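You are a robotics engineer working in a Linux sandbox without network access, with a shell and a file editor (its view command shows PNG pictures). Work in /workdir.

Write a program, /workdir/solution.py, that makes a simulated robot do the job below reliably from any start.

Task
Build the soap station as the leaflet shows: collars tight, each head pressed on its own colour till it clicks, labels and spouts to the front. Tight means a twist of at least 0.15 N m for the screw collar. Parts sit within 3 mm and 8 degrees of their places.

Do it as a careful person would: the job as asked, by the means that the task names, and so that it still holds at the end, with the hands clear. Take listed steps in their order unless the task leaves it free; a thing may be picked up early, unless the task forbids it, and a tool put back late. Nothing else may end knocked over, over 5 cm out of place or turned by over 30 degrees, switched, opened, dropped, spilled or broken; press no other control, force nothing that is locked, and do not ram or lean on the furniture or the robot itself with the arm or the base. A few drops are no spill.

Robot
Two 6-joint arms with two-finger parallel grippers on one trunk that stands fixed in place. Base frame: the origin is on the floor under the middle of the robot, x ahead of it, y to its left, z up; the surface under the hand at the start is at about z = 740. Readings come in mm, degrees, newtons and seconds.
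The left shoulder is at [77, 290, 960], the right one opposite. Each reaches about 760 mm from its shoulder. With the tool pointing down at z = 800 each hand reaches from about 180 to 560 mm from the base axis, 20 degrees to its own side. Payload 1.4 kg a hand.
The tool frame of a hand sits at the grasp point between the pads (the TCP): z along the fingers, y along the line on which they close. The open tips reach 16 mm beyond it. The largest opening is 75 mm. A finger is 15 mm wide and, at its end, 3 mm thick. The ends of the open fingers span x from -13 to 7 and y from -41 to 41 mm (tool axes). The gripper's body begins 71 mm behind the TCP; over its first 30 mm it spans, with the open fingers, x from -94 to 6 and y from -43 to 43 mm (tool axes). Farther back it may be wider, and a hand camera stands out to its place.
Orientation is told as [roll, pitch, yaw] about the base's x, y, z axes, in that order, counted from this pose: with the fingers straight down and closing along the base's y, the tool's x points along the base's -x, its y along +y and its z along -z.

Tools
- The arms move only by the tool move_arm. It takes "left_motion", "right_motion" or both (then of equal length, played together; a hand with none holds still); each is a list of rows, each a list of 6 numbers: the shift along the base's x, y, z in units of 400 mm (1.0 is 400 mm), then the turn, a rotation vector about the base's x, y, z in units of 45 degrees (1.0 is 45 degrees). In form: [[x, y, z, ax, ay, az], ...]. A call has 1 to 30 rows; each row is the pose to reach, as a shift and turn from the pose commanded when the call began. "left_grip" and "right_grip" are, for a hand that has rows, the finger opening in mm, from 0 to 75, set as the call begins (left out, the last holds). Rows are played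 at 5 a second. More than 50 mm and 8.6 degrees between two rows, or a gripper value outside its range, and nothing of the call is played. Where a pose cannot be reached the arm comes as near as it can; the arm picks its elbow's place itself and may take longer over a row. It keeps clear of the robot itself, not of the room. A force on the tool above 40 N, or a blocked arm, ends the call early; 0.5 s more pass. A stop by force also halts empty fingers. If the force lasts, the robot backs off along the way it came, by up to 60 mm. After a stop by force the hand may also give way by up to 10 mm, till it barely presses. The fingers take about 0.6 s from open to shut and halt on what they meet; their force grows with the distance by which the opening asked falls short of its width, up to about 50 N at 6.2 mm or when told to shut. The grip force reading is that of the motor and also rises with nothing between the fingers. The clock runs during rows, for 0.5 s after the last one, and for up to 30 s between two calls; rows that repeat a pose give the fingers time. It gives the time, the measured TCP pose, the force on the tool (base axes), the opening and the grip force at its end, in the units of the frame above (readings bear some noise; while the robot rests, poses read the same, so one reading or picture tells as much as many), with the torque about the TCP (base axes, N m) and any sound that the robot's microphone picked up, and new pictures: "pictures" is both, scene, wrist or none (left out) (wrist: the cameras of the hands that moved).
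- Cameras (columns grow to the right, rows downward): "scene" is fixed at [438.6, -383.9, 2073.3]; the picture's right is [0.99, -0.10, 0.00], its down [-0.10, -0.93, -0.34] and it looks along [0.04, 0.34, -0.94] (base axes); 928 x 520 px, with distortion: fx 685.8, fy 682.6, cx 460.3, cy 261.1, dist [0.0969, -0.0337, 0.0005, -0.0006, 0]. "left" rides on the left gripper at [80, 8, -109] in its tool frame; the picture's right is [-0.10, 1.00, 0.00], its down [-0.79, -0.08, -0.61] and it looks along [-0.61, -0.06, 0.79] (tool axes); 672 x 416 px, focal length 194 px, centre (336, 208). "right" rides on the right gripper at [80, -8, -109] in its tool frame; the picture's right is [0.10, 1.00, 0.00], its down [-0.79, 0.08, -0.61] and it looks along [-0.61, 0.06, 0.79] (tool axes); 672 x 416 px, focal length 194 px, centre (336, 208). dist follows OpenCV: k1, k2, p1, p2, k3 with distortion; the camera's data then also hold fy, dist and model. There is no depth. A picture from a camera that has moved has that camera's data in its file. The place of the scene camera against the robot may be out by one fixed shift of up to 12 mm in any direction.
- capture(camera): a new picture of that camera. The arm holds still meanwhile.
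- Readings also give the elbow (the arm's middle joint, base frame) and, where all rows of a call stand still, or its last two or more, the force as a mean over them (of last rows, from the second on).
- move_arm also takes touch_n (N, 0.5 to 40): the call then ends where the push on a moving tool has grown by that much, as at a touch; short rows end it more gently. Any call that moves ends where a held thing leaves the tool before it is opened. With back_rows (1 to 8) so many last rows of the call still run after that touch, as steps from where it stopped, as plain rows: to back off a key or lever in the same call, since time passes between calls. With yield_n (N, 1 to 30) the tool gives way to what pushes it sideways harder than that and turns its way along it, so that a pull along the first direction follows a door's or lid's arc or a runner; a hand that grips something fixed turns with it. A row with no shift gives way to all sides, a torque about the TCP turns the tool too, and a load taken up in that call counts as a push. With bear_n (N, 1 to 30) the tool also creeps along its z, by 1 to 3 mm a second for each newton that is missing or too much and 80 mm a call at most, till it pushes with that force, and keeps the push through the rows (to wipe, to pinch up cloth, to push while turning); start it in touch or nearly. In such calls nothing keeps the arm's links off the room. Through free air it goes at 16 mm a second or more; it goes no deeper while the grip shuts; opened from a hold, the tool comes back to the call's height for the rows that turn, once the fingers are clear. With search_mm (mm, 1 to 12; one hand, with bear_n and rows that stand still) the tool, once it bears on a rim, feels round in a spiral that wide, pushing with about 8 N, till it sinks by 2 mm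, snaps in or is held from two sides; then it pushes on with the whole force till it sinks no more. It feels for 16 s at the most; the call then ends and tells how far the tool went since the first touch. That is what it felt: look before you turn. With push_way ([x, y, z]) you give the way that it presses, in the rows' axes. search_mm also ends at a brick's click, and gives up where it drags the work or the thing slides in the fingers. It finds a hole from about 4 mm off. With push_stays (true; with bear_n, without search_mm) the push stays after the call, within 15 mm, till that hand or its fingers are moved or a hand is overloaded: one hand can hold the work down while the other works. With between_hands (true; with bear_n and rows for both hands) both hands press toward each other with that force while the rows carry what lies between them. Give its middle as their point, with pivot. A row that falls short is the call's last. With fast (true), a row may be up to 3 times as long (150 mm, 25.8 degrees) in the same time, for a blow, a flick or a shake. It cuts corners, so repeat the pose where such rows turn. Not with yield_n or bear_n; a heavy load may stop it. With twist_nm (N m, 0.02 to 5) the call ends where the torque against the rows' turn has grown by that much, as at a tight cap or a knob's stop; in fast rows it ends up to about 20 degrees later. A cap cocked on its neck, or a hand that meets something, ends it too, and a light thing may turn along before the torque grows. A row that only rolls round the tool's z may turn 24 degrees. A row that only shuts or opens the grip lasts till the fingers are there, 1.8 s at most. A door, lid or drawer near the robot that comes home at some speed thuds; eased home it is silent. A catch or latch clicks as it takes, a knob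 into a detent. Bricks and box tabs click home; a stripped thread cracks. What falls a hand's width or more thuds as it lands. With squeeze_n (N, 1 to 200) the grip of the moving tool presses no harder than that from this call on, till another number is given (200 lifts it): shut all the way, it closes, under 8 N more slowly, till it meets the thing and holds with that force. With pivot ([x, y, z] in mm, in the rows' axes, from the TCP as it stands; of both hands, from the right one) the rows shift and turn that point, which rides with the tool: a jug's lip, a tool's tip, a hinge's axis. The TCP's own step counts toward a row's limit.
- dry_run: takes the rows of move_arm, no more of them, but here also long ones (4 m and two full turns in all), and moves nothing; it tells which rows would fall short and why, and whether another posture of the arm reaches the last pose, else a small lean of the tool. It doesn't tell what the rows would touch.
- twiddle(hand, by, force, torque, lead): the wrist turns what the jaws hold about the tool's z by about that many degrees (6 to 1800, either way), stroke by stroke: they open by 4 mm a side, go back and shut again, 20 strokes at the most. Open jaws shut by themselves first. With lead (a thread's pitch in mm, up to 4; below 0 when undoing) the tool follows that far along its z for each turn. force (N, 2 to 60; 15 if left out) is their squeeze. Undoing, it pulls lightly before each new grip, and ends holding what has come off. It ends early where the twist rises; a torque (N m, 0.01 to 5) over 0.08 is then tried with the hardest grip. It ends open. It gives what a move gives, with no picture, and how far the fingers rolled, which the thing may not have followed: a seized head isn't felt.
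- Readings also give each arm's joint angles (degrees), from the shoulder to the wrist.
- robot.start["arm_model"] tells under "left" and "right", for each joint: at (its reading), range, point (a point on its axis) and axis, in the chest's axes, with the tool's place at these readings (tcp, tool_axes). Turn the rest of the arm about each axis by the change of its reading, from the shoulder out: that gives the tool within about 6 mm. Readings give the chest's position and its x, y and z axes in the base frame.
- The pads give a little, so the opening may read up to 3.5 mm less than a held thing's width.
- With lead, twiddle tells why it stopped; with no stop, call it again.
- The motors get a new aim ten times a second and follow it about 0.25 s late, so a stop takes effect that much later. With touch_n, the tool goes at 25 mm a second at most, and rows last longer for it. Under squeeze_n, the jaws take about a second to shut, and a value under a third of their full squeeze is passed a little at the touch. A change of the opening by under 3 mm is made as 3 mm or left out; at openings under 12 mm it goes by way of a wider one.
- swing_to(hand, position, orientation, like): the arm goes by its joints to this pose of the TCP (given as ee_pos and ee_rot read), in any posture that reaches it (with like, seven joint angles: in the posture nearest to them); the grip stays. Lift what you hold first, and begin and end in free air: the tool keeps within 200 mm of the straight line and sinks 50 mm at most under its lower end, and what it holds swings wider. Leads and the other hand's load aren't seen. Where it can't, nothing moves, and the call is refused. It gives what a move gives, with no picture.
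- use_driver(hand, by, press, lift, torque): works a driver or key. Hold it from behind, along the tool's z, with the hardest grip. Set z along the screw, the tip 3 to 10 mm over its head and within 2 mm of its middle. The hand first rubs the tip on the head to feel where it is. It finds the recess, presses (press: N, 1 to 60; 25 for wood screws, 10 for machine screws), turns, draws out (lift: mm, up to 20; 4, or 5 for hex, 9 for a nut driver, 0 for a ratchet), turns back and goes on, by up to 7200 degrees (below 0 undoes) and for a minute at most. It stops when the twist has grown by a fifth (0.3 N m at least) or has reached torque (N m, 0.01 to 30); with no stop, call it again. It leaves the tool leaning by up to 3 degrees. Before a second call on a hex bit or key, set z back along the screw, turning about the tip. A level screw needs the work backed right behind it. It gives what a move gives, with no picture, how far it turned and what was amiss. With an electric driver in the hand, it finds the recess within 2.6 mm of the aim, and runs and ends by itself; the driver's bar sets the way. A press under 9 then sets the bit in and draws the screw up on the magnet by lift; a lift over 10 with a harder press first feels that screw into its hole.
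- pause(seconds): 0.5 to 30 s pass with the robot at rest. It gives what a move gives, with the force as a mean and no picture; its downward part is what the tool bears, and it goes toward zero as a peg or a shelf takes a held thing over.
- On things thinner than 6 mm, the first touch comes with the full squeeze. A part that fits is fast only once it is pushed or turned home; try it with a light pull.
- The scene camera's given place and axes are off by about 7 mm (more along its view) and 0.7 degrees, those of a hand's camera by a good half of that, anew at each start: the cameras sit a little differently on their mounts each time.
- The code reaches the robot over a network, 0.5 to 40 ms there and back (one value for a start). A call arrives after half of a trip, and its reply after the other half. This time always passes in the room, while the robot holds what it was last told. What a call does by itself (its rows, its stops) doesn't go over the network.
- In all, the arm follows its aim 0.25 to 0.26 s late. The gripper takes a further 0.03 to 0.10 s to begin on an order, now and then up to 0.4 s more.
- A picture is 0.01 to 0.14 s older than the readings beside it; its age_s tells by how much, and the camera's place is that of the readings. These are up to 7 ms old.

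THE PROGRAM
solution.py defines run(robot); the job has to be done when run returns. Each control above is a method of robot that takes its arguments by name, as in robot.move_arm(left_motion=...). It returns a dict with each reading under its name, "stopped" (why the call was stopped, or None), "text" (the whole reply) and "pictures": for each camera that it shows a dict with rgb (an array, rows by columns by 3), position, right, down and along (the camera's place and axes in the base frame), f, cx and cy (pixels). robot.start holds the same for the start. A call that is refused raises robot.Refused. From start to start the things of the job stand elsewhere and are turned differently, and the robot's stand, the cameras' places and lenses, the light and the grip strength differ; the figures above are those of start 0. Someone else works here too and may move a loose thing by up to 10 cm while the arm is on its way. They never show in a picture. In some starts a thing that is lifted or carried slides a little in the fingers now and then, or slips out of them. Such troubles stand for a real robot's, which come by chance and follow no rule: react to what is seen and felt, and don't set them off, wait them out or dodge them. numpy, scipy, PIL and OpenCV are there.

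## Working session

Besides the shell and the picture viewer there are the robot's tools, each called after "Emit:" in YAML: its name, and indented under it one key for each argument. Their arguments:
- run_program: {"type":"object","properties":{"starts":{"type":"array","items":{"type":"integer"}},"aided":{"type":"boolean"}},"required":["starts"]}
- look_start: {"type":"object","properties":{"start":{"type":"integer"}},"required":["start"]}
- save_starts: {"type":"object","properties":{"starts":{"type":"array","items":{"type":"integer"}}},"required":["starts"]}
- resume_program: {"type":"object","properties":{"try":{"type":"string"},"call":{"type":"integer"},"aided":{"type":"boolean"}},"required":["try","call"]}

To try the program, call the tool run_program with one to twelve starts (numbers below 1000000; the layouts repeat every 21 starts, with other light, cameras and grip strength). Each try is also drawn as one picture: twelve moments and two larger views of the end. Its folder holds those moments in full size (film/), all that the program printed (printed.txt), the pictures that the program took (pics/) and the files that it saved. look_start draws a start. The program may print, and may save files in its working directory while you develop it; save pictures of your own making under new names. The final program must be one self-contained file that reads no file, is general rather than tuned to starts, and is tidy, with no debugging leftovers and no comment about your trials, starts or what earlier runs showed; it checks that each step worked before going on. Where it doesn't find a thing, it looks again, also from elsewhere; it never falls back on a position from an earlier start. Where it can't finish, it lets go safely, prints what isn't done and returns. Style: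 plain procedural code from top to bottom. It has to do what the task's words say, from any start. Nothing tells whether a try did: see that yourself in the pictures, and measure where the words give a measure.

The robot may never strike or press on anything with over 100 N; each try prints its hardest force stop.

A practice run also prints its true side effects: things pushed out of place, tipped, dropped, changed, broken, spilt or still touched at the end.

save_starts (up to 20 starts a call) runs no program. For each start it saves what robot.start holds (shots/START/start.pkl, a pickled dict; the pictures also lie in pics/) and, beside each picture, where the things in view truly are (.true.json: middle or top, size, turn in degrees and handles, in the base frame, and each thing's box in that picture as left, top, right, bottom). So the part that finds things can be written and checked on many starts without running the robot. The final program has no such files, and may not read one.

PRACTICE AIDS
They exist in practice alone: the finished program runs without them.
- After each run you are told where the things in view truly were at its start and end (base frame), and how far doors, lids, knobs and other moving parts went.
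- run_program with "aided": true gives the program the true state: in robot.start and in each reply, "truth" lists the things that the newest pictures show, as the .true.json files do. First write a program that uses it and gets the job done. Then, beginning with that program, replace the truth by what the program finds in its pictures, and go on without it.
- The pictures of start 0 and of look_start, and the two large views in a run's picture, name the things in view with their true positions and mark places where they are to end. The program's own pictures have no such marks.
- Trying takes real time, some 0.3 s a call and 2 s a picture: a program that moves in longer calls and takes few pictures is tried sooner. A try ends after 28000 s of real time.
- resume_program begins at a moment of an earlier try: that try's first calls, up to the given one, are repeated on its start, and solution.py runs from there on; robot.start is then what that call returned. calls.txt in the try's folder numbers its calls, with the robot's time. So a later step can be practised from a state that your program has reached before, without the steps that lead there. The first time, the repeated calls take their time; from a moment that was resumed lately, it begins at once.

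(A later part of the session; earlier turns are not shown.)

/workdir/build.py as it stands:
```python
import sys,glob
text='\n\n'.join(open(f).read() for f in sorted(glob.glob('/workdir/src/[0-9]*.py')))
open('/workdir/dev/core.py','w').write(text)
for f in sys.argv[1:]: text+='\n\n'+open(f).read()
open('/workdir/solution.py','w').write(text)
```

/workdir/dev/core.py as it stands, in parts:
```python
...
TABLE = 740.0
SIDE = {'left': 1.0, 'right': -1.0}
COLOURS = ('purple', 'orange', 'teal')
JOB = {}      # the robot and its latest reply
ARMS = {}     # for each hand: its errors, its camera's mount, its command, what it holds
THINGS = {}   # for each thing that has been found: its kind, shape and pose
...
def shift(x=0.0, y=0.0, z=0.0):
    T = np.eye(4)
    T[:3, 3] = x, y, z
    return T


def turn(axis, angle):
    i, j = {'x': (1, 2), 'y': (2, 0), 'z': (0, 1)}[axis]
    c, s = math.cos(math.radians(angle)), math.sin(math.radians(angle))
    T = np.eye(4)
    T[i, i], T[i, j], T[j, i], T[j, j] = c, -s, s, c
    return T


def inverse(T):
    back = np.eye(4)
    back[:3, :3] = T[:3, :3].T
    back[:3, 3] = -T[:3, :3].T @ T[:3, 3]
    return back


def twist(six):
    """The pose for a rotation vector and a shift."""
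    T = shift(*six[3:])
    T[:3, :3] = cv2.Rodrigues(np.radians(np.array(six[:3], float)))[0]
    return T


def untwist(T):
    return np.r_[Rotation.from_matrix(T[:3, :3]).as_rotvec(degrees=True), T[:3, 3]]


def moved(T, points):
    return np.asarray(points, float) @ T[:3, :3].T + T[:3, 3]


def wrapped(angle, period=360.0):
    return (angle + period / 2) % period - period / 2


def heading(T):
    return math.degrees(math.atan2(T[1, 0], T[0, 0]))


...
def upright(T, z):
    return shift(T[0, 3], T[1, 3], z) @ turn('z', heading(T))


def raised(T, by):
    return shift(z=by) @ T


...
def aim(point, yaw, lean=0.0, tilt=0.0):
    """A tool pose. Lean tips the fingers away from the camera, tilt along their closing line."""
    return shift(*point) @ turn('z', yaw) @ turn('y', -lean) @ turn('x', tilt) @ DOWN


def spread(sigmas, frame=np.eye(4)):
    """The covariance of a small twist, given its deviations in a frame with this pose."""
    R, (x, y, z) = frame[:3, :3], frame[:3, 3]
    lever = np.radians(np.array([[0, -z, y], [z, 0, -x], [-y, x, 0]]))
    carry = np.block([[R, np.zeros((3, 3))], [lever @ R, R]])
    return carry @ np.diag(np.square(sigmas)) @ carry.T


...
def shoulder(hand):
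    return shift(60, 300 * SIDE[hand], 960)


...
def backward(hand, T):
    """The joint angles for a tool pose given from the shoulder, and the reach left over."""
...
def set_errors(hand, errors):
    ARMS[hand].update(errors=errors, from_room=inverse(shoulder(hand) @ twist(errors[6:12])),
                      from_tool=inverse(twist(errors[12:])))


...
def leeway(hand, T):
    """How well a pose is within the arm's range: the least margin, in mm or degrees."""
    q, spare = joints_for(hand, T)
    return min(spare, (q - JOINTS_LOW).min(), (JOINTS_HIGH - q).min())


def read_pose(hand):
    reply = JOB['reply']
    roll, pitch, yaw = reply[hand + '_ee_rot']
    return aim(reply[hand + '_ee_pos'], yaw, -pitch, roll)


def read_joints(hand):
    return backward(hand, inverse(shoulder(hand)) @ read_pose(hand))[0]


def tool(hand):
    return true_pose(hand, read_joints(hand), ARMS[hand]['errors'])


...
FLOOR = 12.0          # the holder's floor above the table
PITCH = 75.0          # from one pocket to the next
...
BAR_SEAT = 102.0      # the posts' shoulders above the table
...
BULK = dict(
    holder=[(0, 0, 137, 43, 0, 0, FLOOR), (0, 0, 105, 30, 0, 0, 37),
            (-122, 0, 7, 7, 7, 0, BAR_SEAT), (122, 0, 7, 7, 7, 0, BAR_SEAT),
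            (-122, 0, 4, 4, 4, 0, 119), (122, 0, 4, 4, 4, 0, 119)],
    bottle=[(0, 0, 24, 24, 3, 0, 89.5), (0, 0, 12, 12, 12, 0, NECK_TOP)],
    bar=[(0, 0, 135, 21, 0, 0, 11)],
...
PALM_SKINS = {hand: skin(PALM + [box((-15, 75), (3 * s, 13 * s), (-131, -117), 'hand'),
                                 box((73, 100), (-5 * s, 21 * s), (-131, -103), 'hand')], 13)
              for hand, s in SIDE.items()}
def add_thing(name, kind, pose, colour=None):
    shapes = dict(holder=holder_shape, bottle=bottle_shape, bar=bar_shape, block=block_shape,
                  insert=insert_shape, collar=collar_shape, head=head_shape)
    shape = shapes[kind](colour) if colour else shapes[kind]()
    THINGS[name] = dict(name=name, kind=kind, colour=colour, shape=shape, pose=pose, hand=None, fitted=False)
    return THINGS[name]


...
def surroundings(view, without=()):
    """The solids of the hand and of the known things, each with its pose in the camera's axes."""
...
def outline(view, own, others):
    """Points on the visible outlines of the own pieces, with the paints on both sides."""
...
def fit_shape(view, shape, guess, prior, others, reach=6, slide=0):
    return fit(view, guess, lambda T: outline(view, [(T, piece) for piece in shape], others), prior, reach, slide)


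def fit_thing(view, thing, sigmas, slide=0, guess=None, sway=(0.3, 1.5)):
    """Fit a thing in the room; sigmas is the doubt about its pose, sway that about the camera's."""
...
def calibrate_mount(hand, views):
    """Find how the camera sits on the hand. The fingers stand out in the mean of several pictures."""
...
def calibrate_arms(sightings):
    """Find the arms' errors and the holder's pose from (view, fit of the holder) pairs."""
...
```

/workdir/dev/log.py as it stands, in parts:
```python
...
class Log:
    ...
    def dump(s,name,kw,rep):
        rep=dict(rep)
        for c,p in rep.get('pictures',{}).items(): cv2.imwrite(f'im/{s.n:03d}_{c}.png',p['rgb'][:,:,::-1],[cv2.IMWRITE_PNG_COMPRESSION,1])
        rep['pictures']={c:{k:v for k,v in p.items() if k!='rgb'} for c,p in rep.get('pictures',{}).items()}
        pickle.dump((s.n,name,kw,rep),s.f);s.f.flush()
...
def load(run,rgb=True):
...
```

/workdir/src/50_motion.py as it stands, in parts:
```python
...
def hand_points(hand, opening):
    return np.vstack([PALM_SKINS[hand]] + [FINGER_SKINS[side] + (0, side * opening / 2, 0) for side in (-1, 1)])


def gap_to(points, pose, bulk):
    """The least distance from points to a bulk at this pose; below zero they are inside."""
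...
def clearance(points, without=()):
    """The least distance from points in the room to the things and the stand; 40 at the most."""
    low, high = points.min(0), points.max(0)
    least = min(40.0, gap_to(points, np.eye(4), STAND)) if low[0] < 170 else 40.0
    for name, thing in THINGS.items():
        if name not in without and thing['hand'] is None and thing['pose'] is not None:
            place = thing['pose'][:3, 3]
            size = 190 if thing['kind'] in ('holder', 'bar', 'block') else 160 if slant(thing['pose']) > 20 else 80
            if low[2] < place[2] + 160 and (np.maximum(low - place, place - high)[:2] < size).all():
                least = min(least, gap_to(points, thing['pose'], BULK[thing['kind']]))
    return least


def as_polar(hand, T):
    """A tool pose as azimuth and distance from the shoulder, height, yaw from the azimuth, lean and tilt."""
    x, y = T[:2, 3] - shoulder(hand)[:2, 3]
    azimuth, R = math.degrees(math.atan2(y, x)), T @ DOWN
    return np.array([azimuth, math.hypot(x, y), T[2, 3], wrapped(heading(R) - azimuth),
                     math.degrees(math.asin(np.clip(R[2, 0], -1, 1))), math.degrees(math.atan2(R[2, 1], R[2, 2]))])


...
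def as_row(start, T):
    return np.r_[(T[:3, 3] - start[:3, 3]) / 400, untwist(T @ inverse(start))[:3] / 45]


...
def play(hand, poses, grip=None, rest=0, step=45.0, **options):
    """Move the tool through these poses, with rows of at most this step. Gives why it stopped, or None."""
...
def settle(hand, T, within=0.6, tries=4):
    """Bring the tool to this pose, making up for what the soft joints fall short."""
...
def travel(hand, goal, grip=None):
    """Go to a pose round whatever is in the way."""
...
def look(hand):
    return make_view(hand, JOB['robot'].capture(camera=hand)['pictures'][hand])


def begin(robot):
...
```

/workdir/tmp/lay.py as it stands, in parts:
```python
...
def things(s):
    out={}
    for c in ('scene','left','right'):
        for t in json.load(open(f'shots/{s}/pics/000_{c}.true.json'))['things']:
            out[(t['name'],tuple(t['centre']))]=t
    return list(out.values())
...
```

```bash
cd /workdir; sed -i 's/^STAND = .*/STAND = [(60, 0, 122, 388, 0, 832, 896), (60, 300, 50, 50, 50, 832, 1010), (60, -300, 50, 50, 50, 832, 1010)]/; s/if low\[0\] < 170 else/if low[0] < 225 else/' src/50_motion.py
cat > src/60_plan.py <<'EOF'
# ---------------------------------------------------------------- choosing a grip

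LEANS = (0, 10, -10, 20, -20, 30, -30, 40, -40, 50, 60, 70, 78, 85)
LIFT = dict(bottle=70, bar=45, insert=108, collar=35, head=35)      # straight up from where it is taken
HOVER = dict(bottle=36, bar=38, insert=104, collar=42, head=24)     # straight down to where it belongs


def grip_at(point, yaw, lean, tilt, width, cost, floor=None):
    """A way to take a thing. With a floor, the fingertips come down to just above that height."""
    opening = min(75.0, width + (8 if tilt else 16))
    T = aim(point, yaw, lean, tilt) @ shift(z=-8)
    if floor is not None:
        tips = moved(T, list(itertools.product((-7, 7.5), (-opening / 2 - 2.5, opening / 2 + 2.5), (17,))))
        T = raised(T, floor - tips[:, 2].min())
    return dict(pose=T, width=width, opening=opening, cost=cost + 0.1 * abs(lean) + 0.6 * abs(tilt))


def grips(kind):
    """The ways to take a thing that stands upright, in its own axes."""
    around, origin = range(0, 360, 15), (0, 0, 0)
    if kind == 'bottle':
        return ([grip_at((0, 0, 68), yaw, lean, 0, 48, 0) for yaw in range(0, 360, 90) for lean in LEANS]
                + [grip_at(origin, yaw, lean, 0, 24, 5, 93.5) for yaw in around for lean in LEANS])
    if kind == 'bar':
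        return [grip_at((x, 0, 0), yaw, lean, tilt, 42, abs(x) / 4, -8.5 if tilt else -5) for x in (0, -20, 20)
                for yaw in (0, 180) for lean in LEANS[:10] for tilt in (0, -5, 5, -9, 9, -13, 13, -16, 16, -19, 19)]
    if kind == 'insert':
        return [grip_at(origin, yaw, lean, 0, 13, 0, 4.5) for yaw in range(0, 360, 10) for lean in LEANS]
    if kind == 'collar':
        return [grip_at(origin, yaw, lean, 0, 33, 0, 4.5) for yaw in around for lean in LEANS[:11]]
    return [grip_at(origin, yaw, lean, 0, 27, abs(wrapped(yaw - 90, 180)) / 15, 4.5) for yaw in around
            for lean in LEANS[:11] if abs(wrapped(yaw - 90, 180)) <= 45]


def reach_cost(hand, T, lift):
    least = min(leeway(hand, T), leeway(hand, raised(T, lift)))
    return 0.02 * max(0, 22 - least) ** 2 if least > 1.5 else math.inf


def room_cost(hand, thing, pose, grip, lift, opening):
    """How cramped the hand is with this grip on a thing at this pose, and on the way straight up."""
    points = moved(pose @ grip['pose'], hand_points(hand, opening))
    palm = points[:len(PALM_SKINS[hand])]
    least = min(palm[:, 2].min() - TABLE - 5, *(clearance(points + (0, 0, up), [thing['name']]) for up in (0, lift / 2, lift)))
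    if least < 2.5 or points[:, 2].min() < TABLE + 2.5 or gap_to(points, pose, BULK[thing['kind']]) < 1.5:
        return math.inf
    return 0.15 * max(0, 12 - least) ** 2


def release_opening(grip):
    return min(grip['opening'], grip['width'] + 10)


def grip_cost(hand, thing, pose, grip, placing):
    lift = (HOVER if placing else LIFT)[thing['kind']]
    cost = reach_cost(hand, pose @ grip['pose'], lift)
    if cost < math.inf:
        cost += room_cost(hand, thing, pose, grip, lift, release_opening(grip) if placing else grip['opening'])
    return cost


def goals_like(thing, goal):
    """The poses in which a thing is as good as at this goal."""
    period = dict(bar=180, insert=10, collar=15).get(thing['kind'], 360)
    return [goal @ turn('z', yaw) for yaw in range(0, 360, period)]


def usable(thing, poses, placing):
    """(cost, hand, number of the grip, pose) for the grips that work on a thing at any of these poses."""
    found = [(grip['cost'] / 2 + grip_cost(hand, thing, pose, grip, placing), hand, number, pose) for hand in SIDE
             for number, grip in enumerate(GRIPS[thing['kind']]) for pose in poses]
    return sorted((item for item in found if item[0] < math.inf), key=lambda item: item[0])


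def direct_plan(thing, goal):
    """The best (cost, hand, grip, goal) for carrying a thing straight to its goal, or None."""
    best = None
    for cost, hand, number, _ in usable(thing, [thing['pose']], False):
        grip = GRIPS[thing['kind']][number]
        cost += grip['cost'] / 2
        for pose in goals_like(thing, goal):
            if best is None or cost < best[0]:
                total = cost + grip_cost(hand, thing, pose, grip, True) + abs(wrapped(heading(pose) - heading(thing['pose']))) / 400
                if total < (best[0] if best else math.inf):
                    best = total, hand, grip, pose
    return best


GRIPS = {kind: grips(kind) for kind in LIFT}
EOF
cat > dev/aid.py <<'EOF'
import sys,os,time;sys.path.insert(0,'/workdir/dev')
from log import Log
np.set_printoptions(precision=1,suppress=True,linewidth=170)
COL={'soap':'purple','lotion':'orange','gel':'teal'}
def from_truth(ts):
    k=dict(insert=0,collar=0,head=0)
    for t in ts:
        n=t['name'];T=shift(*t['centre'][:2],t['foot_top_z'][0])@turn('z',t['yaw'])
        if n=='soap station holder': add_thing('holder','holder',T)
        elif n=='locking bar': add_thing('bar','bar',T)
        elif n=='pump holder': add_thing('block','block',T)
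        elif 'bottle' in n: c=COL[n.split()[0]];add_thing(c+' bottle','bottle',T,c)
        elif n=='pump insert': k['insert']+=1;add_thing(f"insert {k['insert']}",'insert',raised(T,95.5))
        elif n=='screw collar': k['collar']+=1;add_thing(f"collar {k['collar']}",'collar',T)
        elif n=='pump head': c=COLOURS[k['head']];k['head']+=1;add_thing(c+' head','head',T@shift(y=13.2),c)
def say(tag,hand,T=None):
    r=JOB['reply'];e=''
    if T is not None: row=as_row(T,tool(hand));e=f'err {row[:3]*400} {row[3:]*45}'
    print(JOB['robot'].n,tag,e,'F',r[hand+'_contact_force'],'M',r[hand+'_torque'],'op',r[hand+'_opening'],r[hand+'_grasp_force'],r['stopped'] or '',{k:v for k,v in r.items() if not k.startswith(('left_','right_','chest','pictures','text','stopped','truth','time_s'))} or '',flush=True)
def overlay(view,items,name,sc=2.5):
    im=np.clip(view['tones'][...,0]*190,0,255).astype(np.uint8)
    im=view['rgb'][:,:,::-1] if 'rgb' in view else np.dstack([im]*3)
    im=cv2.resize(np.ascontiguousarray(im[:300,120:560]),None,fx=sc,fy=sc,interpolation=cv2.INTER_CUBIC)
    for own,others in items:
        for u in outline(view,own,others)['pixels']: cv2.circle(im,tuple(np.round(((u-[120,0]+.5)*sc-.5)*16).astype(int)),12,(0,255,0),-1,cv2.LINE_AA,4)
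    os.makedirs('ov',exist_ok=True);cv2.imwrite(f'ov/{name}.jpg',im)
_make_view=make_view
def make_view(hand,picture):
    return dict(_make_view(hand,picture),rgb=picture['rgb'],n=getattr(JOB['robot'],'n',0))
EOF
cat > dev/e1.py <<'EOF'
SURVEY=[((300,200,1000),-25,10),((330,330,1000),15,25),((280,420,980),20,0),((370,300,960),-80,10),((400,150,980),-20,30),((340,130,950),10,-5),((400,140,940),-70,-5)]
def survey0():
    views=[]
    for hand,s in SIDE.items():
        for (x,y,z),yaw,lean in SURVEY:
            travel(hand,aim((x,y*s,z),yaw*s,lean));views.append(look(hand))
        travel(hand,aim((260,500*s,980),20*s))
        calibrate_mount(hand,views[-len(SURVEY):])
    seen=[]
    for v in views:
        r=fit_thing(v,THINGS['holder'],(.1,.1,1,3,3,1),slide=24,sway=(3,10))
        print(v['hand'],round(r['share'],2),round(r['length']),untwist(inverse(THINGS['holder']['pose'])@r['pose']))
        if r['share']>.5 and r['length']>40: seen.append((v,r))
    calibrate_arms(seen)
    for h in SIDE: print(ARMS[h]['errors'])
    print(THINGS['holder']['pose'][:3,3],heading(THINGS['holder']['pose']))
    for v in views:
        r=fit_thing(v,THINGS['holder'],(.1,.1,1,3,3,1))
        print(v['hand'],round(r['share'],2),round(r['length']),untwist(inverse(THINGS['holder']['pose'])@r['pose']))
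def pieces_of(thing,T): return [(T,p) for p in thing['shape']]
def fit_held(view,sig):
    arm=ARMS[view['hand']];thing=THINGS[view['held']];guess=inverse(view['grasp']@arm['mount'])
    r=fit_shape(view,thing['shape'],guess,spread(sig,view['grasp']),surroundings(view,[thing['name']]))
    return dict(r,grasp=inverse(arm['mount']@r['pose']))
def take0(thing,hand,grip,squeeze=25):
    arm=ARMS[hand];lift=LIFT[thing['kind']]
    travel(hand,raised(thing['pose']@grip['pose'],min(lift,70)),grip['opening']);say('hover',hand,raised(thing['pose']@grip['pose'],min(lift,70)))
    for k,up in enumerate((min(lift,70),0)):
        T=raised(thing['pose']@grip['pose'],up)
        if k: play(hand,[T],rest=1,step=15);say('down',hand,T);settle(hand,T);say('settled',hand,T)
        v=look(hand);r=fit_thing(v,thing,(.3,.3,3,5,5,1.5) if k==0 else (.3,.3,1,2,2,1.5),slide=10*(k==0))
        print('   seen',round(r['share'],2),round(r['length']),untwist(inverse(thing['pose'])@r['pose']))
        overlay(v,[(pieces_of(thing,r['in_camera']),surroundings(v,[thing['name']]))],f"{v['n']:03d}")
        if r['share']>.4: thing['pose']=upright(r['pose'],r['pose'][2,3])
    T=thing['pose']@grip['pose'];settle(hand,T);say('settled',hand,T)
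    play(hand,[],grip=0,rest=6,squeeze_n=squeeze);say('shut',hand,T)
    arm.update(held=thing['name'],grasp=inverse(thing['pose'])@tool(hand));thing['hand']=hand
    play(hand,[raised(T,lift)],rest=1,step=15);say('lifted',hand,raised(T,lift))
    v=look(hand);r=fit_held(v,(1.5,2,2,2,1,2));print('   held',round(r['share'],2),round(r['length']),untwist(inverse(arm['grasp'])@r['grasp']),'in tool',untwist(inverse(r['grasp'])@arm['grasp']))
    overlay(v,[(pieces_of(thing,r['pose']),surroundings(v,[thing['name']]))],f"{v['n']:03d}")
    arm['grasp']=r['grasp']
def station(view,sig=(.2,.2,.5,1.5,1.5,1)):
    return fit_thing(view,THINGS['holder'],sig)
def hover0(thing,hand,goal,n=2):
    arm=ARMS[hand];local=inverse(THINGS['holder']['pose'])@goal;up=HOVER[thing['kind']]
    T=raised(goal@arm['grasp'],up);travel(hand,T);say('hover',hand,T)
    for k in range(n):
        settle(hand,T);say('settled',hand,T)
        v=look(hand);r=fit_held(v,(1,1,1,1,.5,1));s=station(v)
        print('   held',round(r['share'],2),round(r['length']),untwist(inverse(r['grasp'])@arm['grasp']),'holder',round(s['share'],2),round(s['length']),untwist(inverse(THINGS['holder']['pose'])@s['pose']))
        overlay(v,[(pieces_of(thing,r['pose']),surroundings(v,[thing['name']])),(pieces_of(THINGS['holder'],s['in_camera']),surroundings(v,['holder']))],f"{v['n']:03d}")
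        arm['grasp']=r['grasp'];goal=s['pose']@local;T=raised(goal@arm['grasp'],up)
    settle(hand,T);say('settled',hand,T)
    return goal
def release0(thing,hand,grip,goal,up=70):
    arm=ARMS[hand]
    play(hand,[],grip=release_opening(grip),rest=3);say('open',hand,goal@arm['grasp'])
    T=raised(goal@arm['grasp'],up);arm.update(held=None,grasp=None);thing.update(hand=None,pose=goal)
    play(hand,[T],rest=1,step=20);v=look(hand);s=station(v);r=fit_thing(v,thing,(1,1,2,1.5,1.5,3))
    print('   after',round(r['share'],2),round(r['length']),untwist(inverse(s['pose'])@r['pose']))
    overlay(v,[(pieces_of(thing,r['in_camera']),surroundings(v,[thing['name']]))],f"{v['n']:03d}")
def save_state(name):
    import pickle;pickle.dump((ARMS,THINGS,JOB['robot'].n),open('/workdir/tmp/'+name+'.pkl','wb'))
def load_state(robot,name):
    import pickle;A,T,n=pickle.load(open('/workdir/tmp/'+name+'.pkl','rb'));ARMS.update(A);THINGS.update(T);JOB.update(robot=robot,reply=robot.start)
EOF
cat > dev/e2.py <<'EOF'
def run(robot):
    robot=Log(robot);begin(robot)
    sys.path.insert(0,'/workdir/tmp');import json
    ts={}
    for c in('scene','left','right'):
        for t in json.load(open(f'/workdir/shots/4/pics/000_{c}.true.json'))['things']: ts[t['name'],tuple(t['centre'])]=t
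    from_truth(ts.values());print(list(THINGS))
    survey0()
    for k,c in enumerate(COLOURS):
        thing=THINGS[c+' bottle'];goal=THINGS['holder']['pose']@shift((k-1)*PITCH,0,FLOOR)
        t=time.time();plan=direct_plan(thing,goal)
        if not plan: print('no plan',c);continue
        cost,hand,grip,goal=plan;print(c,hand,round(cost,1),grip['width'],as_polar(hand,thing['pose']@grip['pose']),as_polar(hand,goal@grip['pose']),round(time.time()-t,1))
        take0(thing,hand,grip);goal=hover0(thing,hand,goal)
        for up in(26,18,8,0,-3):
            T=raised(goal@ARMS[hand]['grasp'],up);play(hand,[T],rest=2,step=6);say(f'down {up}',hand,T)
        release0(thing,hand,grip,goal)
        travel(hand,aim((260,500*SIDE[hand],980),20*SIDE[hand]))
    save_state('s4a');print('calls',robot.n)
EOF
python build.py dev/aid.py dev/e1.py dev/e2.py; cat > tmp/p2.py <<'EOF'
import sys;sys.path.insert(0,'/workdir/dev');sys.path.insert(0,'/workdir/tmp')
exec(open('/workdir/dev/core.py').read());exec(open('/workdir/dev/aid.py').read())
from lay import things
for h in SIDE: ARMS[h]={};set_errors(h,np.zeros(18))
for s in range(21):
    THINGS.clear();from_truth(things(s));H=THINGS['holder']['pose'];out=[];t0=time.time()
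    def do(n,goal):
        if n not in THINGS: out.append('   ?   ');return
        p=direct_plan(THINGS[n],goal);out.append('%s%3d/%-3d'%(p[1][0],round(p[0]),round(as_polar(p[1],p[3]@p[2]['pose'])[4])) if p else '  ---   ');THINGS[n]['pose']=goal
    st=[H@shift((k-1)*PITCH,0,FLOOR) for k in range(3)]
    for k,c in enumerate(COLOURS): do(c+' bottle',st[k])
    out.append('|');do('bar',raised(H,BAR_SEAT));out.append('|')
    for k in range(3): do(f'insert {k+1}',raised(st[k],118))
    out.append('|')
    for k in range(3): do(f'collar {k+1}',raised(st[k],104))
    out.append('|')
    for k,c in enumerate(COLOURS): do(c+' head',raised(st[k],140))
    print('%2d'%s,*out,round(time.time()-t0))
EOF
python tmp/p2.py
```

```text
 0 r  0/0   l  2/20  l  9/40  |   ---    | l 15/70  r 16/78  r 16/85  | r 12/40  r  5/20  r  7/40  | r  2/20  l 11/-40   ---    6
 1 l  0/0   l  5/40  l 16/50  |   ---    | r 21/50  r 20/40  r 20/40  | l  7/40  l  4/0   r  5/20  | l 11/-10 l 13/-10 l  2/20  14
 2 l  9/30  l 10/50  l  1/10  |   ---    | r 20/40  r 19/30  r 20/40  | r  5/-10 r  5/20  r  6/30  |   ---    l  6/-20 l  8/0   11
 3   ---    l  5/50  l  7/-10 |   ---    | r 12/40  r 12/40  r 12/40  | r  3/0   r  5/10  r  6/30  |   ---      ---    l  2/20  15
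 4 l  3/-10 l  1/10  l  1/0   |   ---    | r 20/40  r 19/30  r 19/30  | l  3/0   r  6/30  r  5/10  | l  1/10  l  1/10  l  2/10  17
 5 l  6/60  l  6/10  l 10/50  |   ---    | r 21/50  r 20/40  r 20/40  | l  4/10  l  7/40  r  6/30  | l 14/0   l  2/20  l  4/30  13
 6 l  0/0   l  9/40  l  3/10  |   ---    | r 20/40  r 20/40  r 19/30  | l  5/20  r  6/30  r  5/20  | l  5/40  l  2/20  l  3/30  15
 7 l 15/78    ---    l  7/20  |   ---    | r 13/50  r 13/50  r 13/50  | r  7/40  r  6/30  r  5/20  | l  1/10  l  2/20  l  3/30  9
 8 l  6/60  l  3/30  l  9/40  |   ---    | r 12/40  r 13/40  r 13/50  | r  6/30  r  5/20  r  4/10  | l  4/30  l  3/30  l  4/40  13
 9 l  3/30  l  3/20  l  9/40  |   ---    | r 20/40  r 20/40  r 19/30  | r  3/0   r  3/0   r  3/0   | r  3/30  r  4/40    ---    21
10 l  1/0   l  2/20  l 11/50  |   ---    | r 21/50  r 20/40  r 20/40  | l  5/10  r  6/30  r  5/20  | l  2/10  l  2/20  l 14/20  14
11 l  7/20  l  4/30  l  7/20  |   ---    | r 20/40  r 19/30  r 18/20  | l  5/20  r  9/-10 r  4/10  | l  5/20  l  2/20  l  3/20  15
12 l 14/-10 l  5/10  r  8/-20 |   ---    | r 21/40  r 20/40  r 19/30  | r  7/40  r  6/30  r  5/20  | l  2/20  l 13/50    ---    13
13   ---    l  4/30  l  6/0   |   ---    | r 13/50  r 13/50  r 14/50  | l  7/40  r  6/30  r  5/20  | l  2/20  l  2/20  l  3/20  11
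14 l  1/0   l  4/40  l  7/20  |   ---    | r 22/60  r 21/50  r 21/50  | r  6/30  l  4/0   l  5/-10 | l  6/-10 l  5/0   l  7/-20 12
15   ---    l  3/30  r  1/10  |   ---    | r 20/40  r 19/30  r 19/30  | r  6/30  r  5/20  r  5/10  | l  4/20  r  2/20  r  5/30  15
16 l 10/50  r  0/0   r 10/50  |   ---    | r 19/30  r 20/40  r 20/40  | r  3/0   r  3/0   r  3/0   | r  3/10  r  2/20  r  3/30  22
17 l  0/0   l 19/60  l  8/30  |   ---    | r 13/50  r 12/40  r 12/30  | l  4/0   l  6/30  r  5/20  |   ---    l  2/20  l  2/20  11
18 l  0/0   l  1/10  l  4/20  |   ---    | r 16/78  r 16/78  r 16/78  | l  7/40  r  7/40  r  7/40  | l 15/40  l  6/-20 l 11/-30 6
19 l  0/0   l  0/0   l  7/10  |   ---    | l 17/78  r 19/85  r 17/85  | r  6/30  r  5/20  r  5/20  | l  0/0   l  2/0   l  4/-20 7
20 l  5/-20 l  3/30  l 16/-30 |   ---    | r 20/40  r 20/40  r 20/40  | r  5/20  r  5/10  r  4/0   | l  3/30  l  3/30  l  5/40  15
```

Emit:
run_program:
  starts: [4]
  aided: true

```text
start 4: the program crashed; ended at 61 s after 45 calls; force stops 0; side effects: station soap bottle is still touched; picture: runs/008_start4/film.png
truly, at the start (base frame, mm): soap station holder middle [395.0, 94.0, 799.0], turned -92.0 degrees; locking bar middle [547.0, 98.0, 757.0], turned -81.0 degrees; soap bottle middle [538.0, 466.0, 799.0], turned 133.0 degrees; pump insert middle [524.0, -126.0, 808.0], turned -57.0 degrees; lotion bottle middle [527.0, 282.0, 799.0], turned -61.0 degrees; pump insert middle [557.0, -177.0, 808.0], turned -57.0 degrees; gel bottle middle [474.0, 374.0, 799.0], turned -7.0 degrees; pump insert middle [589.0, -227.0, 808.0], turned -57.0 degrees; screw collar middle [295.0, -79.0, 749.0], turned 115.0 degrees; pump head middle [390.0, 293.0, 749.0],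 turned -96.0 degrees; screw collar middle [441.0, -153.0, 749.0], turned -5.0 degrees; pump head middle [293.0, 258.0, 749.0], turned -52.0 degrees; screw collar middle [264.0, -256.0, 749.0], turned 72.0 degrees; pump head middle [395.0, 569.0, 749.0], turned -65.0 degrees; bar rest middle [547.0, 98.0, 746.0], turned -81.0 degrees; pump holder middle [557.0, -177.0, 790.0], turned -57.0 degrees
truly, at the end (base frame, mm): soap station holder middle [395.0, 94.0, 799.0], turned -92.0 degrees; locking bar middle [547.0, 98.0, 757.0], turned -81.0 degrees; soap bottle middle [540.0, 468.0, 865.0], turned 133.0 degrees; pump insert middle [524.0, -126.0, 808.0], turned -57.0 degrees; lotion bottle middle [527.0, 282.0, 799.0], turned -61.0 degrees; pump insert middle [557.0, -177.0, 808.0], turned -57.0 degrees; gel bottle middle [474.0, 374.0, 799.0], turned -7.0 degrees; pump insert middle [589.0, -227.0, 808.0], turned -57.0 degrees; screw collar middle [295.0, -79.0, 749.0], turned 115.0 degrees; pump head middle [390.0, 293.0, 749.0], turned -96.0 degrees; screw collar middle [441.0, -153.0, 749.0], turned -5.0 degrees; pump head middle [293.0, 258.0, 749.0], turned -52.0 degrees; screw collar middle [264.0, -256.0, 749.0], turned 72.0 degrees; pump head middle [395.0, 569.0, 749.0], turned -65.0 degrees; soap station leaflet middle [751.0, 193.0, 873.0], turned -94.0 degrees; bar rest middle [547.0, 98.0, 746.0], turned -81.0 degrees
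[-0.2 -0.1 -0.2  0.2  0.3 -1.3]
left 0.79 454 [ 0.1  0.   0.1 -0.   0.   0.5]
left 0.78 461 [-0.3  0.   0.2 -0.7 -0.5  0.3]
left 0.75 451 [-0.   0.  -0.3  0.4 -0.   0. ]
right 0.56 188 [-0.1  0.  -0.1  1.1  0.5  0.4]
right 0.64 240 [ 0.3 -0.1  0.1 -0.2  0.3 -0.6]
right 0.62 268 [-0.1  0.   0.1  0.5 -0.5  0.6]
right 0.62 154 [-0.  -0.1  0.1 -2.8  0.1 -1.9]
right 0.59 378 [ 0.   0.1  0.1 -0.7 -0.  -0.4]
right 0.58 437 [-0.5 -0.1 -0.3 -0.  -0.4  0.4]
right 0.67 181 [ 0.   0.   0.2 -0.3 -0.8 -0.4]
purple left 3.0 48 [ 19.3 505.4 815.9 113.7 -10.    0. ] [-21.8 359.9 827.9 -70.6 -10.    0. ] 0.2
31 hover err [-1.3  1.4 -0.2] [ 0.2  0.1 -0.1] F [1.6, 1.2, 0.9] M [0.02, 0.06, -0.01] op 63.9 0.2  {"left joints allow a turn about the tool's z of": [40.0, -10.0]}
   seen 0.57 79 [-0.2  0.   0.4  1.3  1.2 -1.2]
33 down err [-1.1  1.   2.9] [ 0.3 -0.  -0.3] F [0.6, 1.1, 2.2] M [-0.03, 0.03, -0.04] op 63.9 0.2  {"left joints allow a turn about the tool's z of": [80.0, -10.0]}
37 settled err [ 0.6  0.2 -0.3] [ 0.1 -0.1  0.2] F [-0.7, 0.3, -1.2] M [0.05, -0.05, 0.0] op 63.9 0.0  {"left joints allow a turn about the tool's z of": [80.0, -10.0]}
   seen 0.45 92 [-0.2 -0.2 -0.1 -0.  -0.1  1.9]
42 settled err [1.8 0.3 2.6] [-0.  -0.3 -0.1] F [-5.7, -3.2, 0.8] M [0.02, -0.05, 0.04] op 63.9 0.1  {"left joints allow a turn about the tool's z of": [70.0, -10.0]}
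43 shut err [ 0.8 -0.4  1.1] [-0.2 -0.2 -0.1] F [-0.2, 0.7, 0.4] M [0.02, 0.03, -0.02] op 47.7 25.5  {"left joints allow a turn about the tool's z of": [70.0, -10.0]}
44 lifted err [ 2.1  0.5 -2.2] [-0.2 -0.1 -0.1] F [-2.6, -1.3, -2.0] M [-0.03, -0.04, -0.03] op 47.7 25.2  {"left joints allow a turn about the tool's z of": [40.0, -10.0]}
   held 0.6 80 [-0.3 -0.2  0.  -0.6  0.5 -0.4] in tool [ 0.3  0.2 -0.   0.6 -0.5  0.4]
Traceback (most recent call last):
  File "solution.py", line 967, in run
    take0(thing,hand,grip);goal=hover0(thing,hand,goal)
                                ~~~~~~^^^^^^^^^^^^^^^^^
  File "solution.py", line 932, in hover0
    T=raised(goal@arm['grasp'],up);travel(hand,T);say('hover',hand,T)
                                   ~~~~~~^^^^^^^^
  File "solution.py", line 742, in travel
    raise Trouble(f'the {hand} hand has no free way')
<run_path>.Trouble: the left hand has no free way
```

```bash
cd /workdir; head -22 runs/008_start4/printed.txt | cut -c1-150; cat > tmp/p3.py <<'EOF'
import sys;sys.path.insert(0,'/workdir/dev')
from core import *
from log import load
np.set_printoptions(precision=2,suppress=True,linewidth=170)
C=load(sys.argv[1],False);h=sys.argv[2];JOB['reply']=C[0][3];cmd=read_pose(h)
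for n,name,kw,r in C[1:]:
    if h+'_motion' in kw:
        row=np.array(kw[h+'_motion'][-1]);c2=twist(np.r_[row[3:]*45,0,0,0])@cmd;c2[:3,3]=cmd[:3,3]+row[:3]*400
        J=lambda T:backward(h,inverse(shoulder(h))@T)[0]
        q0=read_joints(h);JOB['reply']=r
        if int(sys.argv[3])<=n<=int(sys.argv[4]): print(n,'dcmd',J(c2)-J(cmd),'dq',read_joints(h)-q0,'err',read_joints(h)-J(c2))
        cmd=c2 if not r['stopped'] else read_pose(h)
print(C[int(sys.argv[4])][3]['text'])
EOF
python tmp/p3.py runs/008_start4 left 31 44
```

```text
['holder', 'bar', 'purple bottle', 'insert 1', 'orange bottle', 'insert 2', 'teal bottle', 'insert 3', 'collar 1', 'purple head', 'collar 2', 'orange 
left 0.76 348 [-0.1  0.7 -1.5  1.2 -0.7  0.1]
left 0.74 458 [-0.5  1.5 -0.9 -6.6 -2.7 -4.5]
left 0.73 440 [ -1.    1.1  -1.5  -3.3 -10.6  -7.2]
left 0.79 280 [-0.4  0.6 -1.7  0.1 -3.6 -5. ]
left 0.79 455 [ 0.2  0.8 -0.9 -0.9  3.4  0.8]
left 0.78 462 [-0.5  0.3 -1.4  0.6 -1.5 -0.7]
left 0.75 451 [-0.1  0.2 -1.9  1.6 -1.3 -1. ]
right 0.56 191 [ 0.3  0.6 -2.2 -0.6 13.1  5.2]
right 0.64 240 [ 1.  -0.1 -2.1  3.2 20.7  0.5]
right 0.62 268 [ -0.2  -1.7  -1.9  13.1  13.6 -15.9]
right 0.63 157 [ 0.3 -0.4 -1.9 -3.6 10.1 -8.4]
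right 0.58 377 [  0.4   1.6  -2.1 -10.4  11.8   8.2]
right 0.6 441 [ 0.4  0.  -2.3 -1.   8.2  2.8]
right 0.68 181 [ 0.9  0.7 -1.6 -5.8  5.6  1.2]
[-0.1  0.4  0.5 -0.  -0.8  1.  -0.  -1.3  0.  -1.1  0.7 -7.3  0.  -0.  -0.   0.8  0.5 -5.9]
[-0.2  1.5 -0.1  1.1 -1.1 -1.9 -0.4 -1.9 -0.1  1.2 -0.7 -7.4  0.1 -0.  -0.   1.5 -0.7 -6.2]
[391.2  92.9 740. ] -92.37467903870878
left 0.76 347 [-0.   0.1 -0.1  0.7 -0.8  0.4]
left 0.74 458 [ 0.1  0.3  0.2 -0.6  0.3 -0.3]
left 0.73 440 [-0.1 -0.1  0.   0.2  0.   0.4]
left 0.79 281 [-0.2 -0.1 -0.2  0.2  0.3 -1.3]
31 dcmd [ 14.85  40.98 -38.82  -4.78  -8.29 126.9 ] dq [ 15.21  41.06 -39.07  -4.57  -8.34 127.22] err [-0.17 -0.1   0.17 -0.01  0.17 -0.3 ]
33 dcmd [ -0.17   2.65  11.51 -14.21   0.02   0.27] dq [ -0.1    2.34  11.37 -13.92   0.06   0.12] err [-0.1  -0.41  0.03  0.28  0.21 -0.45]
34 dcmd [ 0.08  0.35 -0.06 -0.2  -0.17  0.36] dq [-0.02  0.92 -0.8   0.13 -0.07  0.24] err [-0.2   0.16 -0.71  0.62  0.31 -0.56]
35 dcmd [ 0.09 -0.41  0.62 -0.33 -0.11  0.17] dq [ 0.08 -0.5   1.52 -0.89 -0.14  0.26] err [-0.21  0.07  0.19  0.06  0.28 -0.47]
36 dcmd [ 0.03 -0.01 -0.58  0.37 -0.   -0.04] dq [ 0.04 -0.03 -0.57  0.18  0.01  0.11] err [-0.19  0.06  0.21 -0.13  0.3  -0.32]
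37 dcmd [-0.01  0.02 -0.14  0.24 -0.02 -0.13] dq [ 0.01  0.03 -0.11  0.07  0.    0.01] err [-0.18  0.07  0.24 -0.3   0.31 -0.18]
39 dcmd [-0.02 -0.16 -0.58  0.87 -0.02 -0.27] dq [ 0.01 -0.09 -0.48  0.66 -0.03 -0.01] err [-0.15  0.15  0.35 -0.51  0.31  0.08]
40 dcmd [-0.02 -0.01  0.1  -0.05  0.   -0.19] dq [ 0.06 -0.1   0.    0.12 -0.01 -0.14] err [-0.07  0.06  0.25 -0.34  0.3   0.13]
41 dcmd [-0.07  0.07  0.1  -0.14  0.01 -0.07] dq [-0.09 -0.11  0.29 -0.14 -0.22  0.  ] err [-0.1  -0.13  0.44 -0.33  0.07  0.2 ]
42 dcmd [ 0.01  0.16 -0.13 -0.03  0.18 -0.07] dq [ 0.02  0.25 -0.79  0.28  0.07 -0.14] err [-0.08 -0.04 -0.21 -0.03 -0.04  0.14]
43 dcmd [0. 0. 0. 0. 0. 0.] dq [ 0.    0.    0.35 -0.15 -0.05 -0.03] err [-0.08 -0.04  0.13 -0.18 -0.09  0.11]
44 dcmd [  0.08  -3.12 -10.37  13.47   0.     0.08] dq [  0.05  -2.46 -10.84  13.38  -0.02   0.03] err [-0.12  0.62 -0.33 -0.27 -0.12  0.06]
time_s: 61.5
left_ee_pos: [538.7, 468.8, 880.7]
left_ee_rot: [-0.3, 8.9, 132.1]
left_contact_force: [-2.6, -1.3, -2.0]
left_torque: [-0.03, -0.04, -0.03]
left_opening: 47.7
left_grasp_force: 25.2
left_joint angles: [-27.0, 52.3, 0.0, 53.6, 71.5, 81.5, 105.4]
left_elbow: [263.9, 404.0, 1122.0]
right_ee_pos: [260.8, -500.9, 980.4]
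right_ee_rot: [-0.4, 0.1, -19.6]
right_contact_force: [0.4, -0.6, 0.2]
right_torque: [-0.06, 0.03, -0.01]
right_opening: 75.0
right_grasp_force: 0.0
right_joint angles: [-41.4, 11.3, 0.0, 92.0, 76.5, 90.4, -21.8]
right_elbow: [114.1, -348.0, 1219.1]
left joints allow a turn about the tool's z of: [40.0, -10.0]
chest position: [0.1, -0.2, 959.9]
chest axes: [[1.0, 0.0, 0.0], [0.0, 1.0, 0.0], [0.0, 0.0, 1.0]]
```

```bash
cd /workdir; cat >> dev/aid.py <<'EOF'
def saved_truth(s):
    import json;ts={}
    for c in('scene','left','right'):
        for t in json.load(open(f'/workdir/shots/{s}/pics/000_{c}.true.json'))['things']: ts[t['name'],tuple(t['centre'])]=t
    from_truth(ts.values())
_say=say
def say(tag,hand,T=None):
    JOB['reply']={k:v for k,v in JOB['reply'].items() if 'allow a turn' not in k};_say(tag,hand,T)
EOF
cat > dev/e2.py <<'EOF'
def err(h,T):
    row=as_row(T,tool(h));return row[:3]*400
def run(robot):
    robot=Log(robot);begin(robot);saved_truth(4)
    survey0();save_state('s4a');print('calls',robot.n)
    h='left';A=aim((420,330,960),0,10);B=raised(A,-60);travel(h,A)
    def course(tag,T,n=4):
        out=[err(h,T)]
        for k in range(n): play(h,[],rest=1);out.append(err(h,T))
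        print(tag,*out)
    play(h,[B],step=15);course('down15',B)
    play(h,[A],step=15);course('up15',A)
    ease=lambda P,Q,n:[P@twist(untwist(inverse(P)@Q)*(1-math.cos(math.pi*(i+1)/n))/2) for i in range(n)]
    play(h,ease(A,B,10));course('down ease',B)
    play(h,ease(B,A,10));course('up ease',A)
    play(h,ease(A,B,10),rest=5);course('down ease rest',B,2)
    T=B
    for d in((1,0,0),(1,0,0),(-2,0,0),(0,1,0),(0,1,0),(0,-2,0),(0,0,-1),(0,0,-1),(0,0,2)):
        U=shift(*d)@T;play(h,ease(T,U,3),rest=1);T=U;course(d,T,2)
    for h,p,yaw,lean in(('left',(290,90),0,0),('left',(300,130),-20,35),('right',(330,-160),60,0)):
        if h=='right': travel('left',aim((260,500,980),20))
        T=aim((*p,785),yaw,lean);travel(h,T,grip=20);play(h,[],rest=3)
        st=play(h,[raised(T,-40)],step=2,touch_n=5);say('touch',h,T);print(JOB['reply']['text'].split('\n')[0])
        play(h,[],rest=3);say('rest',h,T)
        v=look(h);s=station(v,(.3,.3,1,3,3,3));U=THINGS['holder']['pose']@inverse(s['pose'])@tool(h)
        low=lambda U:moved(U,[(x,y,z) for x,z in((5.5,18.3),(-6.7,15)) for y in(-11,11)])[:,2].min()
        print('tcp',tool(h)[:3,3],'by holder',U[:3,3],round(s['share'],2),s['length'],'tips',low(tool(h)),low(U))
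        play(h,[raised(T,20)],step=10)
EOF
python build.py dev/aid.py dev/e1.py dev/e2.py; sed -i "s/^        print(v\['hand'\],round(r\['share'\],2),round(r\['length'\]),untwist.*/        pass/" dev/e1.py; python build.py dev/aid.py dev/e1.py dev/e2.py
```

```text
(no output)
```

Emit:
run_program:
  starts: [4]
  aided: true

```text
start 4: the program crashed; ended at 106 s after 87 calls; force stops 0; side effects: none; picture: runs/009_start4/film.png
truly, at the start (base frame, mm): soap station holder middle [395.0, 94.0, 799.0], turned -92.0 degrees; locking bar middle [547.0, 98.0, 757.0], turned -81.0 degrees; soap bottle middle [538.0, 466.0, 799.0], turned 133.0 degrees; pump insert middle [524.0, -126.0, 808.0], turned -57.0 degrees; lotion bottle middle [527.0, 282.0, 799.0], turned -61.0 degrees; pump insert middle [557.0, -177.0, 808.0], turned -57.0 degrees; gel bottle middle [474.0, 374.0, 799.0], turned -7.0 degrees; pump insert middle [589.0, -227.0, 808.0], turned -57.0 degrees; screw collar middle [295.0, -79.0, 749.0], turned 115.0 degrees; pump head middle [390.0, 293.0, 749.0], turned -96.0 degrees; screw collar middle [441.0, -153.0, 749.0], turned -5.0 degrees; pump head middle [293.0, 258.0, 749.0], turned -52.0 degrees; screw collar middle [264.0, -256.0, 749.0], turned 72.0 degrees; pump head middle [395.0, 569.0, 749.0], turned -65.0 degrees; bar rest middle [547.0, 98.0, 746.0], turned -81.0 degrees; pump holder middle [557.0, -177.0, 790.0], turned -57.0 degrees
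truly, at the end (base frame, mm): soap station holder middle [395.0, 94.0, 799.0], turned -92.0 degrees; locking bar middle [547.0, 98.0, 757.0], turned -81.0 degrees; soap bottle middle [538.0, 466.0, 799.0], turned 133.0 degrees; pump insert middle [524.0, -126.0, 808.0], turned -57.0 degrees; lotion bottle middle [527.0, 282.0, 799.0], turned -61.0 degrees; pump insert middle [557.0, -177.0, 808.0], turned -57.0 degrees; gel bottle middle [474.0, 374.0, 799.0], turned -7.0 degrees; pump insert middle [589.0, -227.0, 808.0], turned -57.0 degrees; screw collar middle [295.0, -79.0, 749.0], turned 115.0 degrees; pump head middle [390.0, 293.0, 749.0], turned -96.0 degrees; screw collar middle [441.0, -153.0, 749.0], turned -5.0 degrees; pump head middle [293.0, 258.0, 749.0], turned -52.0 degrees; screw collar middle [264.0, -256.0, 749.0], turned 72.0 degrees; pump head middle [395.0, 569.0, 749.0], turned -65.0 degrees; bar rest middle [547.0, 98.0, 746.0], turned -81.0 degrees; pump holder middle [557.0, -177.0, 790.0], turned -57.0 degrees
[-0.1  0.5  0.4 -0.  -0.9  1.   0.  -1.2  0.  -1.3  1.4 -7.  -0.  -0.  -0.   1.1  0.4 -5.7]
[-0.2  1.3  0.7  0.4 -1.1 -1.8 -0.4 -1.9 -0.1  1.3 -1.4 -5.3  0.   0.  -0.   1.3 -0.  -6.4]
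[391.1  93.  740. ] -92.47440006331458
calls 30
down15 [-0.7  0.4  2.4] [-1.   0.7  2.2] [-1.   0.7  2.1] [-1.   0.7  2.1] [-1.1  0.7  2. ]
up15 [-1.3 -0.3 -2.5] [-1.3 -0.3 -2.4] [-1.2 -0.3 -2.3] [-1.2 -0.3 -2.3] [-1.2 -0.3 -2.2]
down ease [-0.4 -1.   1.5] [-0.5 -1.   1.5] [-0.5 -0.7  1.5] [-0.5 -0.6  1.5] [-0.5 -0.6  1.4]
up ease [ 1.   0.3 -1.6] [ 1.   0.2 -1.6] [ 1.1  0.2 -1.6] [ 1.1  0.2 -1.5] [ 1.1  0.2 -1.5]
down ease rest [-0.4 -0.3  3.5] [-0.5 -0.3  3.4] [-0.5 -0.3  3.4]
(1, 0, 0) [-1.2 -0.3  1.7] [-1.2 -0.3  1.7] [-1.2 -0.3  1.7]
(1, 0, 0) [-0.8 -0.2  1.2] [-0.7 -0.2  1.2] [-0.7 -0.2  1.2]
(-2, 0, 0) [-1.2 -0.5 -0.6] [-1.2 -0.5 -0.6] [-1.3 -0.5 -0.6]
(0, 1, 0) [-1.  -0.  -0.3] [-1.  -0.1 -0.2] [-1.  -0.1 -0.2]
(0, 1, 0) [-0.6 -0.8 -0.1] [-0.6 -0.7 -0.1] [-0.6 -0.7 -0.1]
(0, -2, 0) [-0.6  0.2 -0.5] [-0.6  0.2 -0.5] [-0.6  0.2 -0.5]
(0, 0, -1) [-0.8  0.1 -0.4] [-0.8  0.1 -0.4] [-0.9  0.1 -0.4]
(0, 0, -1) [-0.7 -0.1  0.5] [-0.7 -0.1  0.5] [-0.7 -0.1  0.5]
(0, 0, 2) [-1.   0.3 -1.2] [-1.   0.3 -1.2] [-1.1  0.3 -1.2]
84 touch err [  0.   -0.  -28.3] [ 0.2 -0.2  0.1] F [0.0, -1.0, 1.2] M [-0.01, -0.03, 0.04] op 19.8 0.0 stopped in row 18 (left hand): the force on the tool changed by as much as was asked; the commanded pose now lies on the row's line, as far along as the tool got 
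time_s: 103.5
85 rest err [  0.   -0.  -28.3] [ 0.2 -0.2  0.1] F [-1.3, -0.3, 1.1] M [0.01, -0.02, 0.01] op 19.8 0.0  
tcp [290.   90.  756.7] by holder [288.8  89.8 757.4] 0.63 248.72495086634234 tips 738.3612182436513 739.0082970316608
Traceback (most recent call last):
  File "solution.py", line 983, in run
    T=aim((*p,785),yaw,lean);travel(h,T,grip=20);play(h,[],rest=3)
                             ~~~~~~^^^^^^^^^^^^^
  File "solution.py", line 742, in travel
    raise Trouble(f'the {hand} hand has no free way')
<run_path>.Trouble: the left hand has no free way
```

```bash
cd /workdir; head -22 runs/009_start4/printed.txt | cut -c1-150
```

```text
[-0.1  0.5  0.4 -0.  -0.9  1.   0.  -1.2  0.  -1.3  1.4 -7.  -0.  -0.  -0.   1.1  0.4 -5.7]
[-0.2  1.3  0.7  0.4 -1.1 -1.8 -0.4 -1.9 -0.1  1.3 -1.4 -5.3  0.   0.  -0.   1.3 -0.  -6.4]
[391.1  93.  740. ] -92.47440006331458
calls 30
down15 [-0.7  0.4  2.4] [-1.   0.7  2.2] [-1.   0.7  2.1] [-1.   0.7  2.1] [-1.1  0.7  2. ]
up15 [-1.3 -0.3 -2.5] [-1.3 -0.3 -2.4] [-1.2 -0.3 -2.3] [-1.2 -0.3 -2.3] [-1.2 -0.3 -2.2]
down ease [-0.4 -1.   1.5] [-0.5 -1.   1.5] [-0.5 -0.7  1.5] [-0.5 -0.6  1.5] [-0.5 -0.6  1.4]
up ease [ 1.   0.3 -1.6] [ 1.   0.2 -1.6] [ 1.1  0.2 -1.6] [ 1.1  0.2 -1.5] [ 1.1  0.2 -1.5]
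down ease rest [-0.4 -0.3  3.5] [-0.5 -0.3  3.4] [-0.5 -0.3  3.4]
(1, 0, 0) [-1.2 -0.3  1.7] [-1.2 -0.3  1.7] [-1.2 -0.3  1.7]
(1, 0, 0) [-0.8 -0.2  1.2] [-0.7 -0.2  1.2] [-0.7 -0.2  1.2]
(-2, 0, 0) [-1.2 -0.5 -0.6] [-1.2 -0.5 -0.6] [-1.3 -0.5 -0.6]
(0, 1, 0) [-1.  -0.  -0.3] [-1.  -0.1 -0.2] [-1.  -0.1 -0.2]
(0, 1, 0) [-0.6 -0.8 -0.1] [-0.6 -0.7 -0.1] [-0.6 -0.7 -0.1]
(0, -2, 0) [-0.6  0.2 -0.5] [-0.6  0.2 -0.5] [-0.6  0.2 -0.5]
(0, 0, -1) [-0.8  0.1 -0.4] [-0.8  0.1 -0.4] [-0.9  0.1 -0.4]
(0, 0, -1) [-0.7 -0.1  0.5] [-0.7 -0.1  0.5] [-0.7 -0.1  0.5]
(0, 0, 2) [-1.   0.3 -1.2] [-1.   0.3 -1.2] [-1.1  0.3 -1.2]
84 touch err [  0.   -0.  -28.3] [ 0.2 -0.2  0.1] F [0.0, -1.0, 1.2] M [-0.01, -0.03, 0.04] op 19.8 0.0 stopped in row 18 (left hand): the force on th
time_s: 103.5
85 rest err [  0.   -0.  -28.3] [ 0.2 -0.2  0.1] F [-1.3, -0.3, 1.1] M [0.01, -0.02, 0.01] op 19.8 0.0  
tcp [290.   90.  756.7] by holder [288.8  89.8 757.4] 0.63 248.72495086634234 tips 738.3612182436513 739.0082970316608
```

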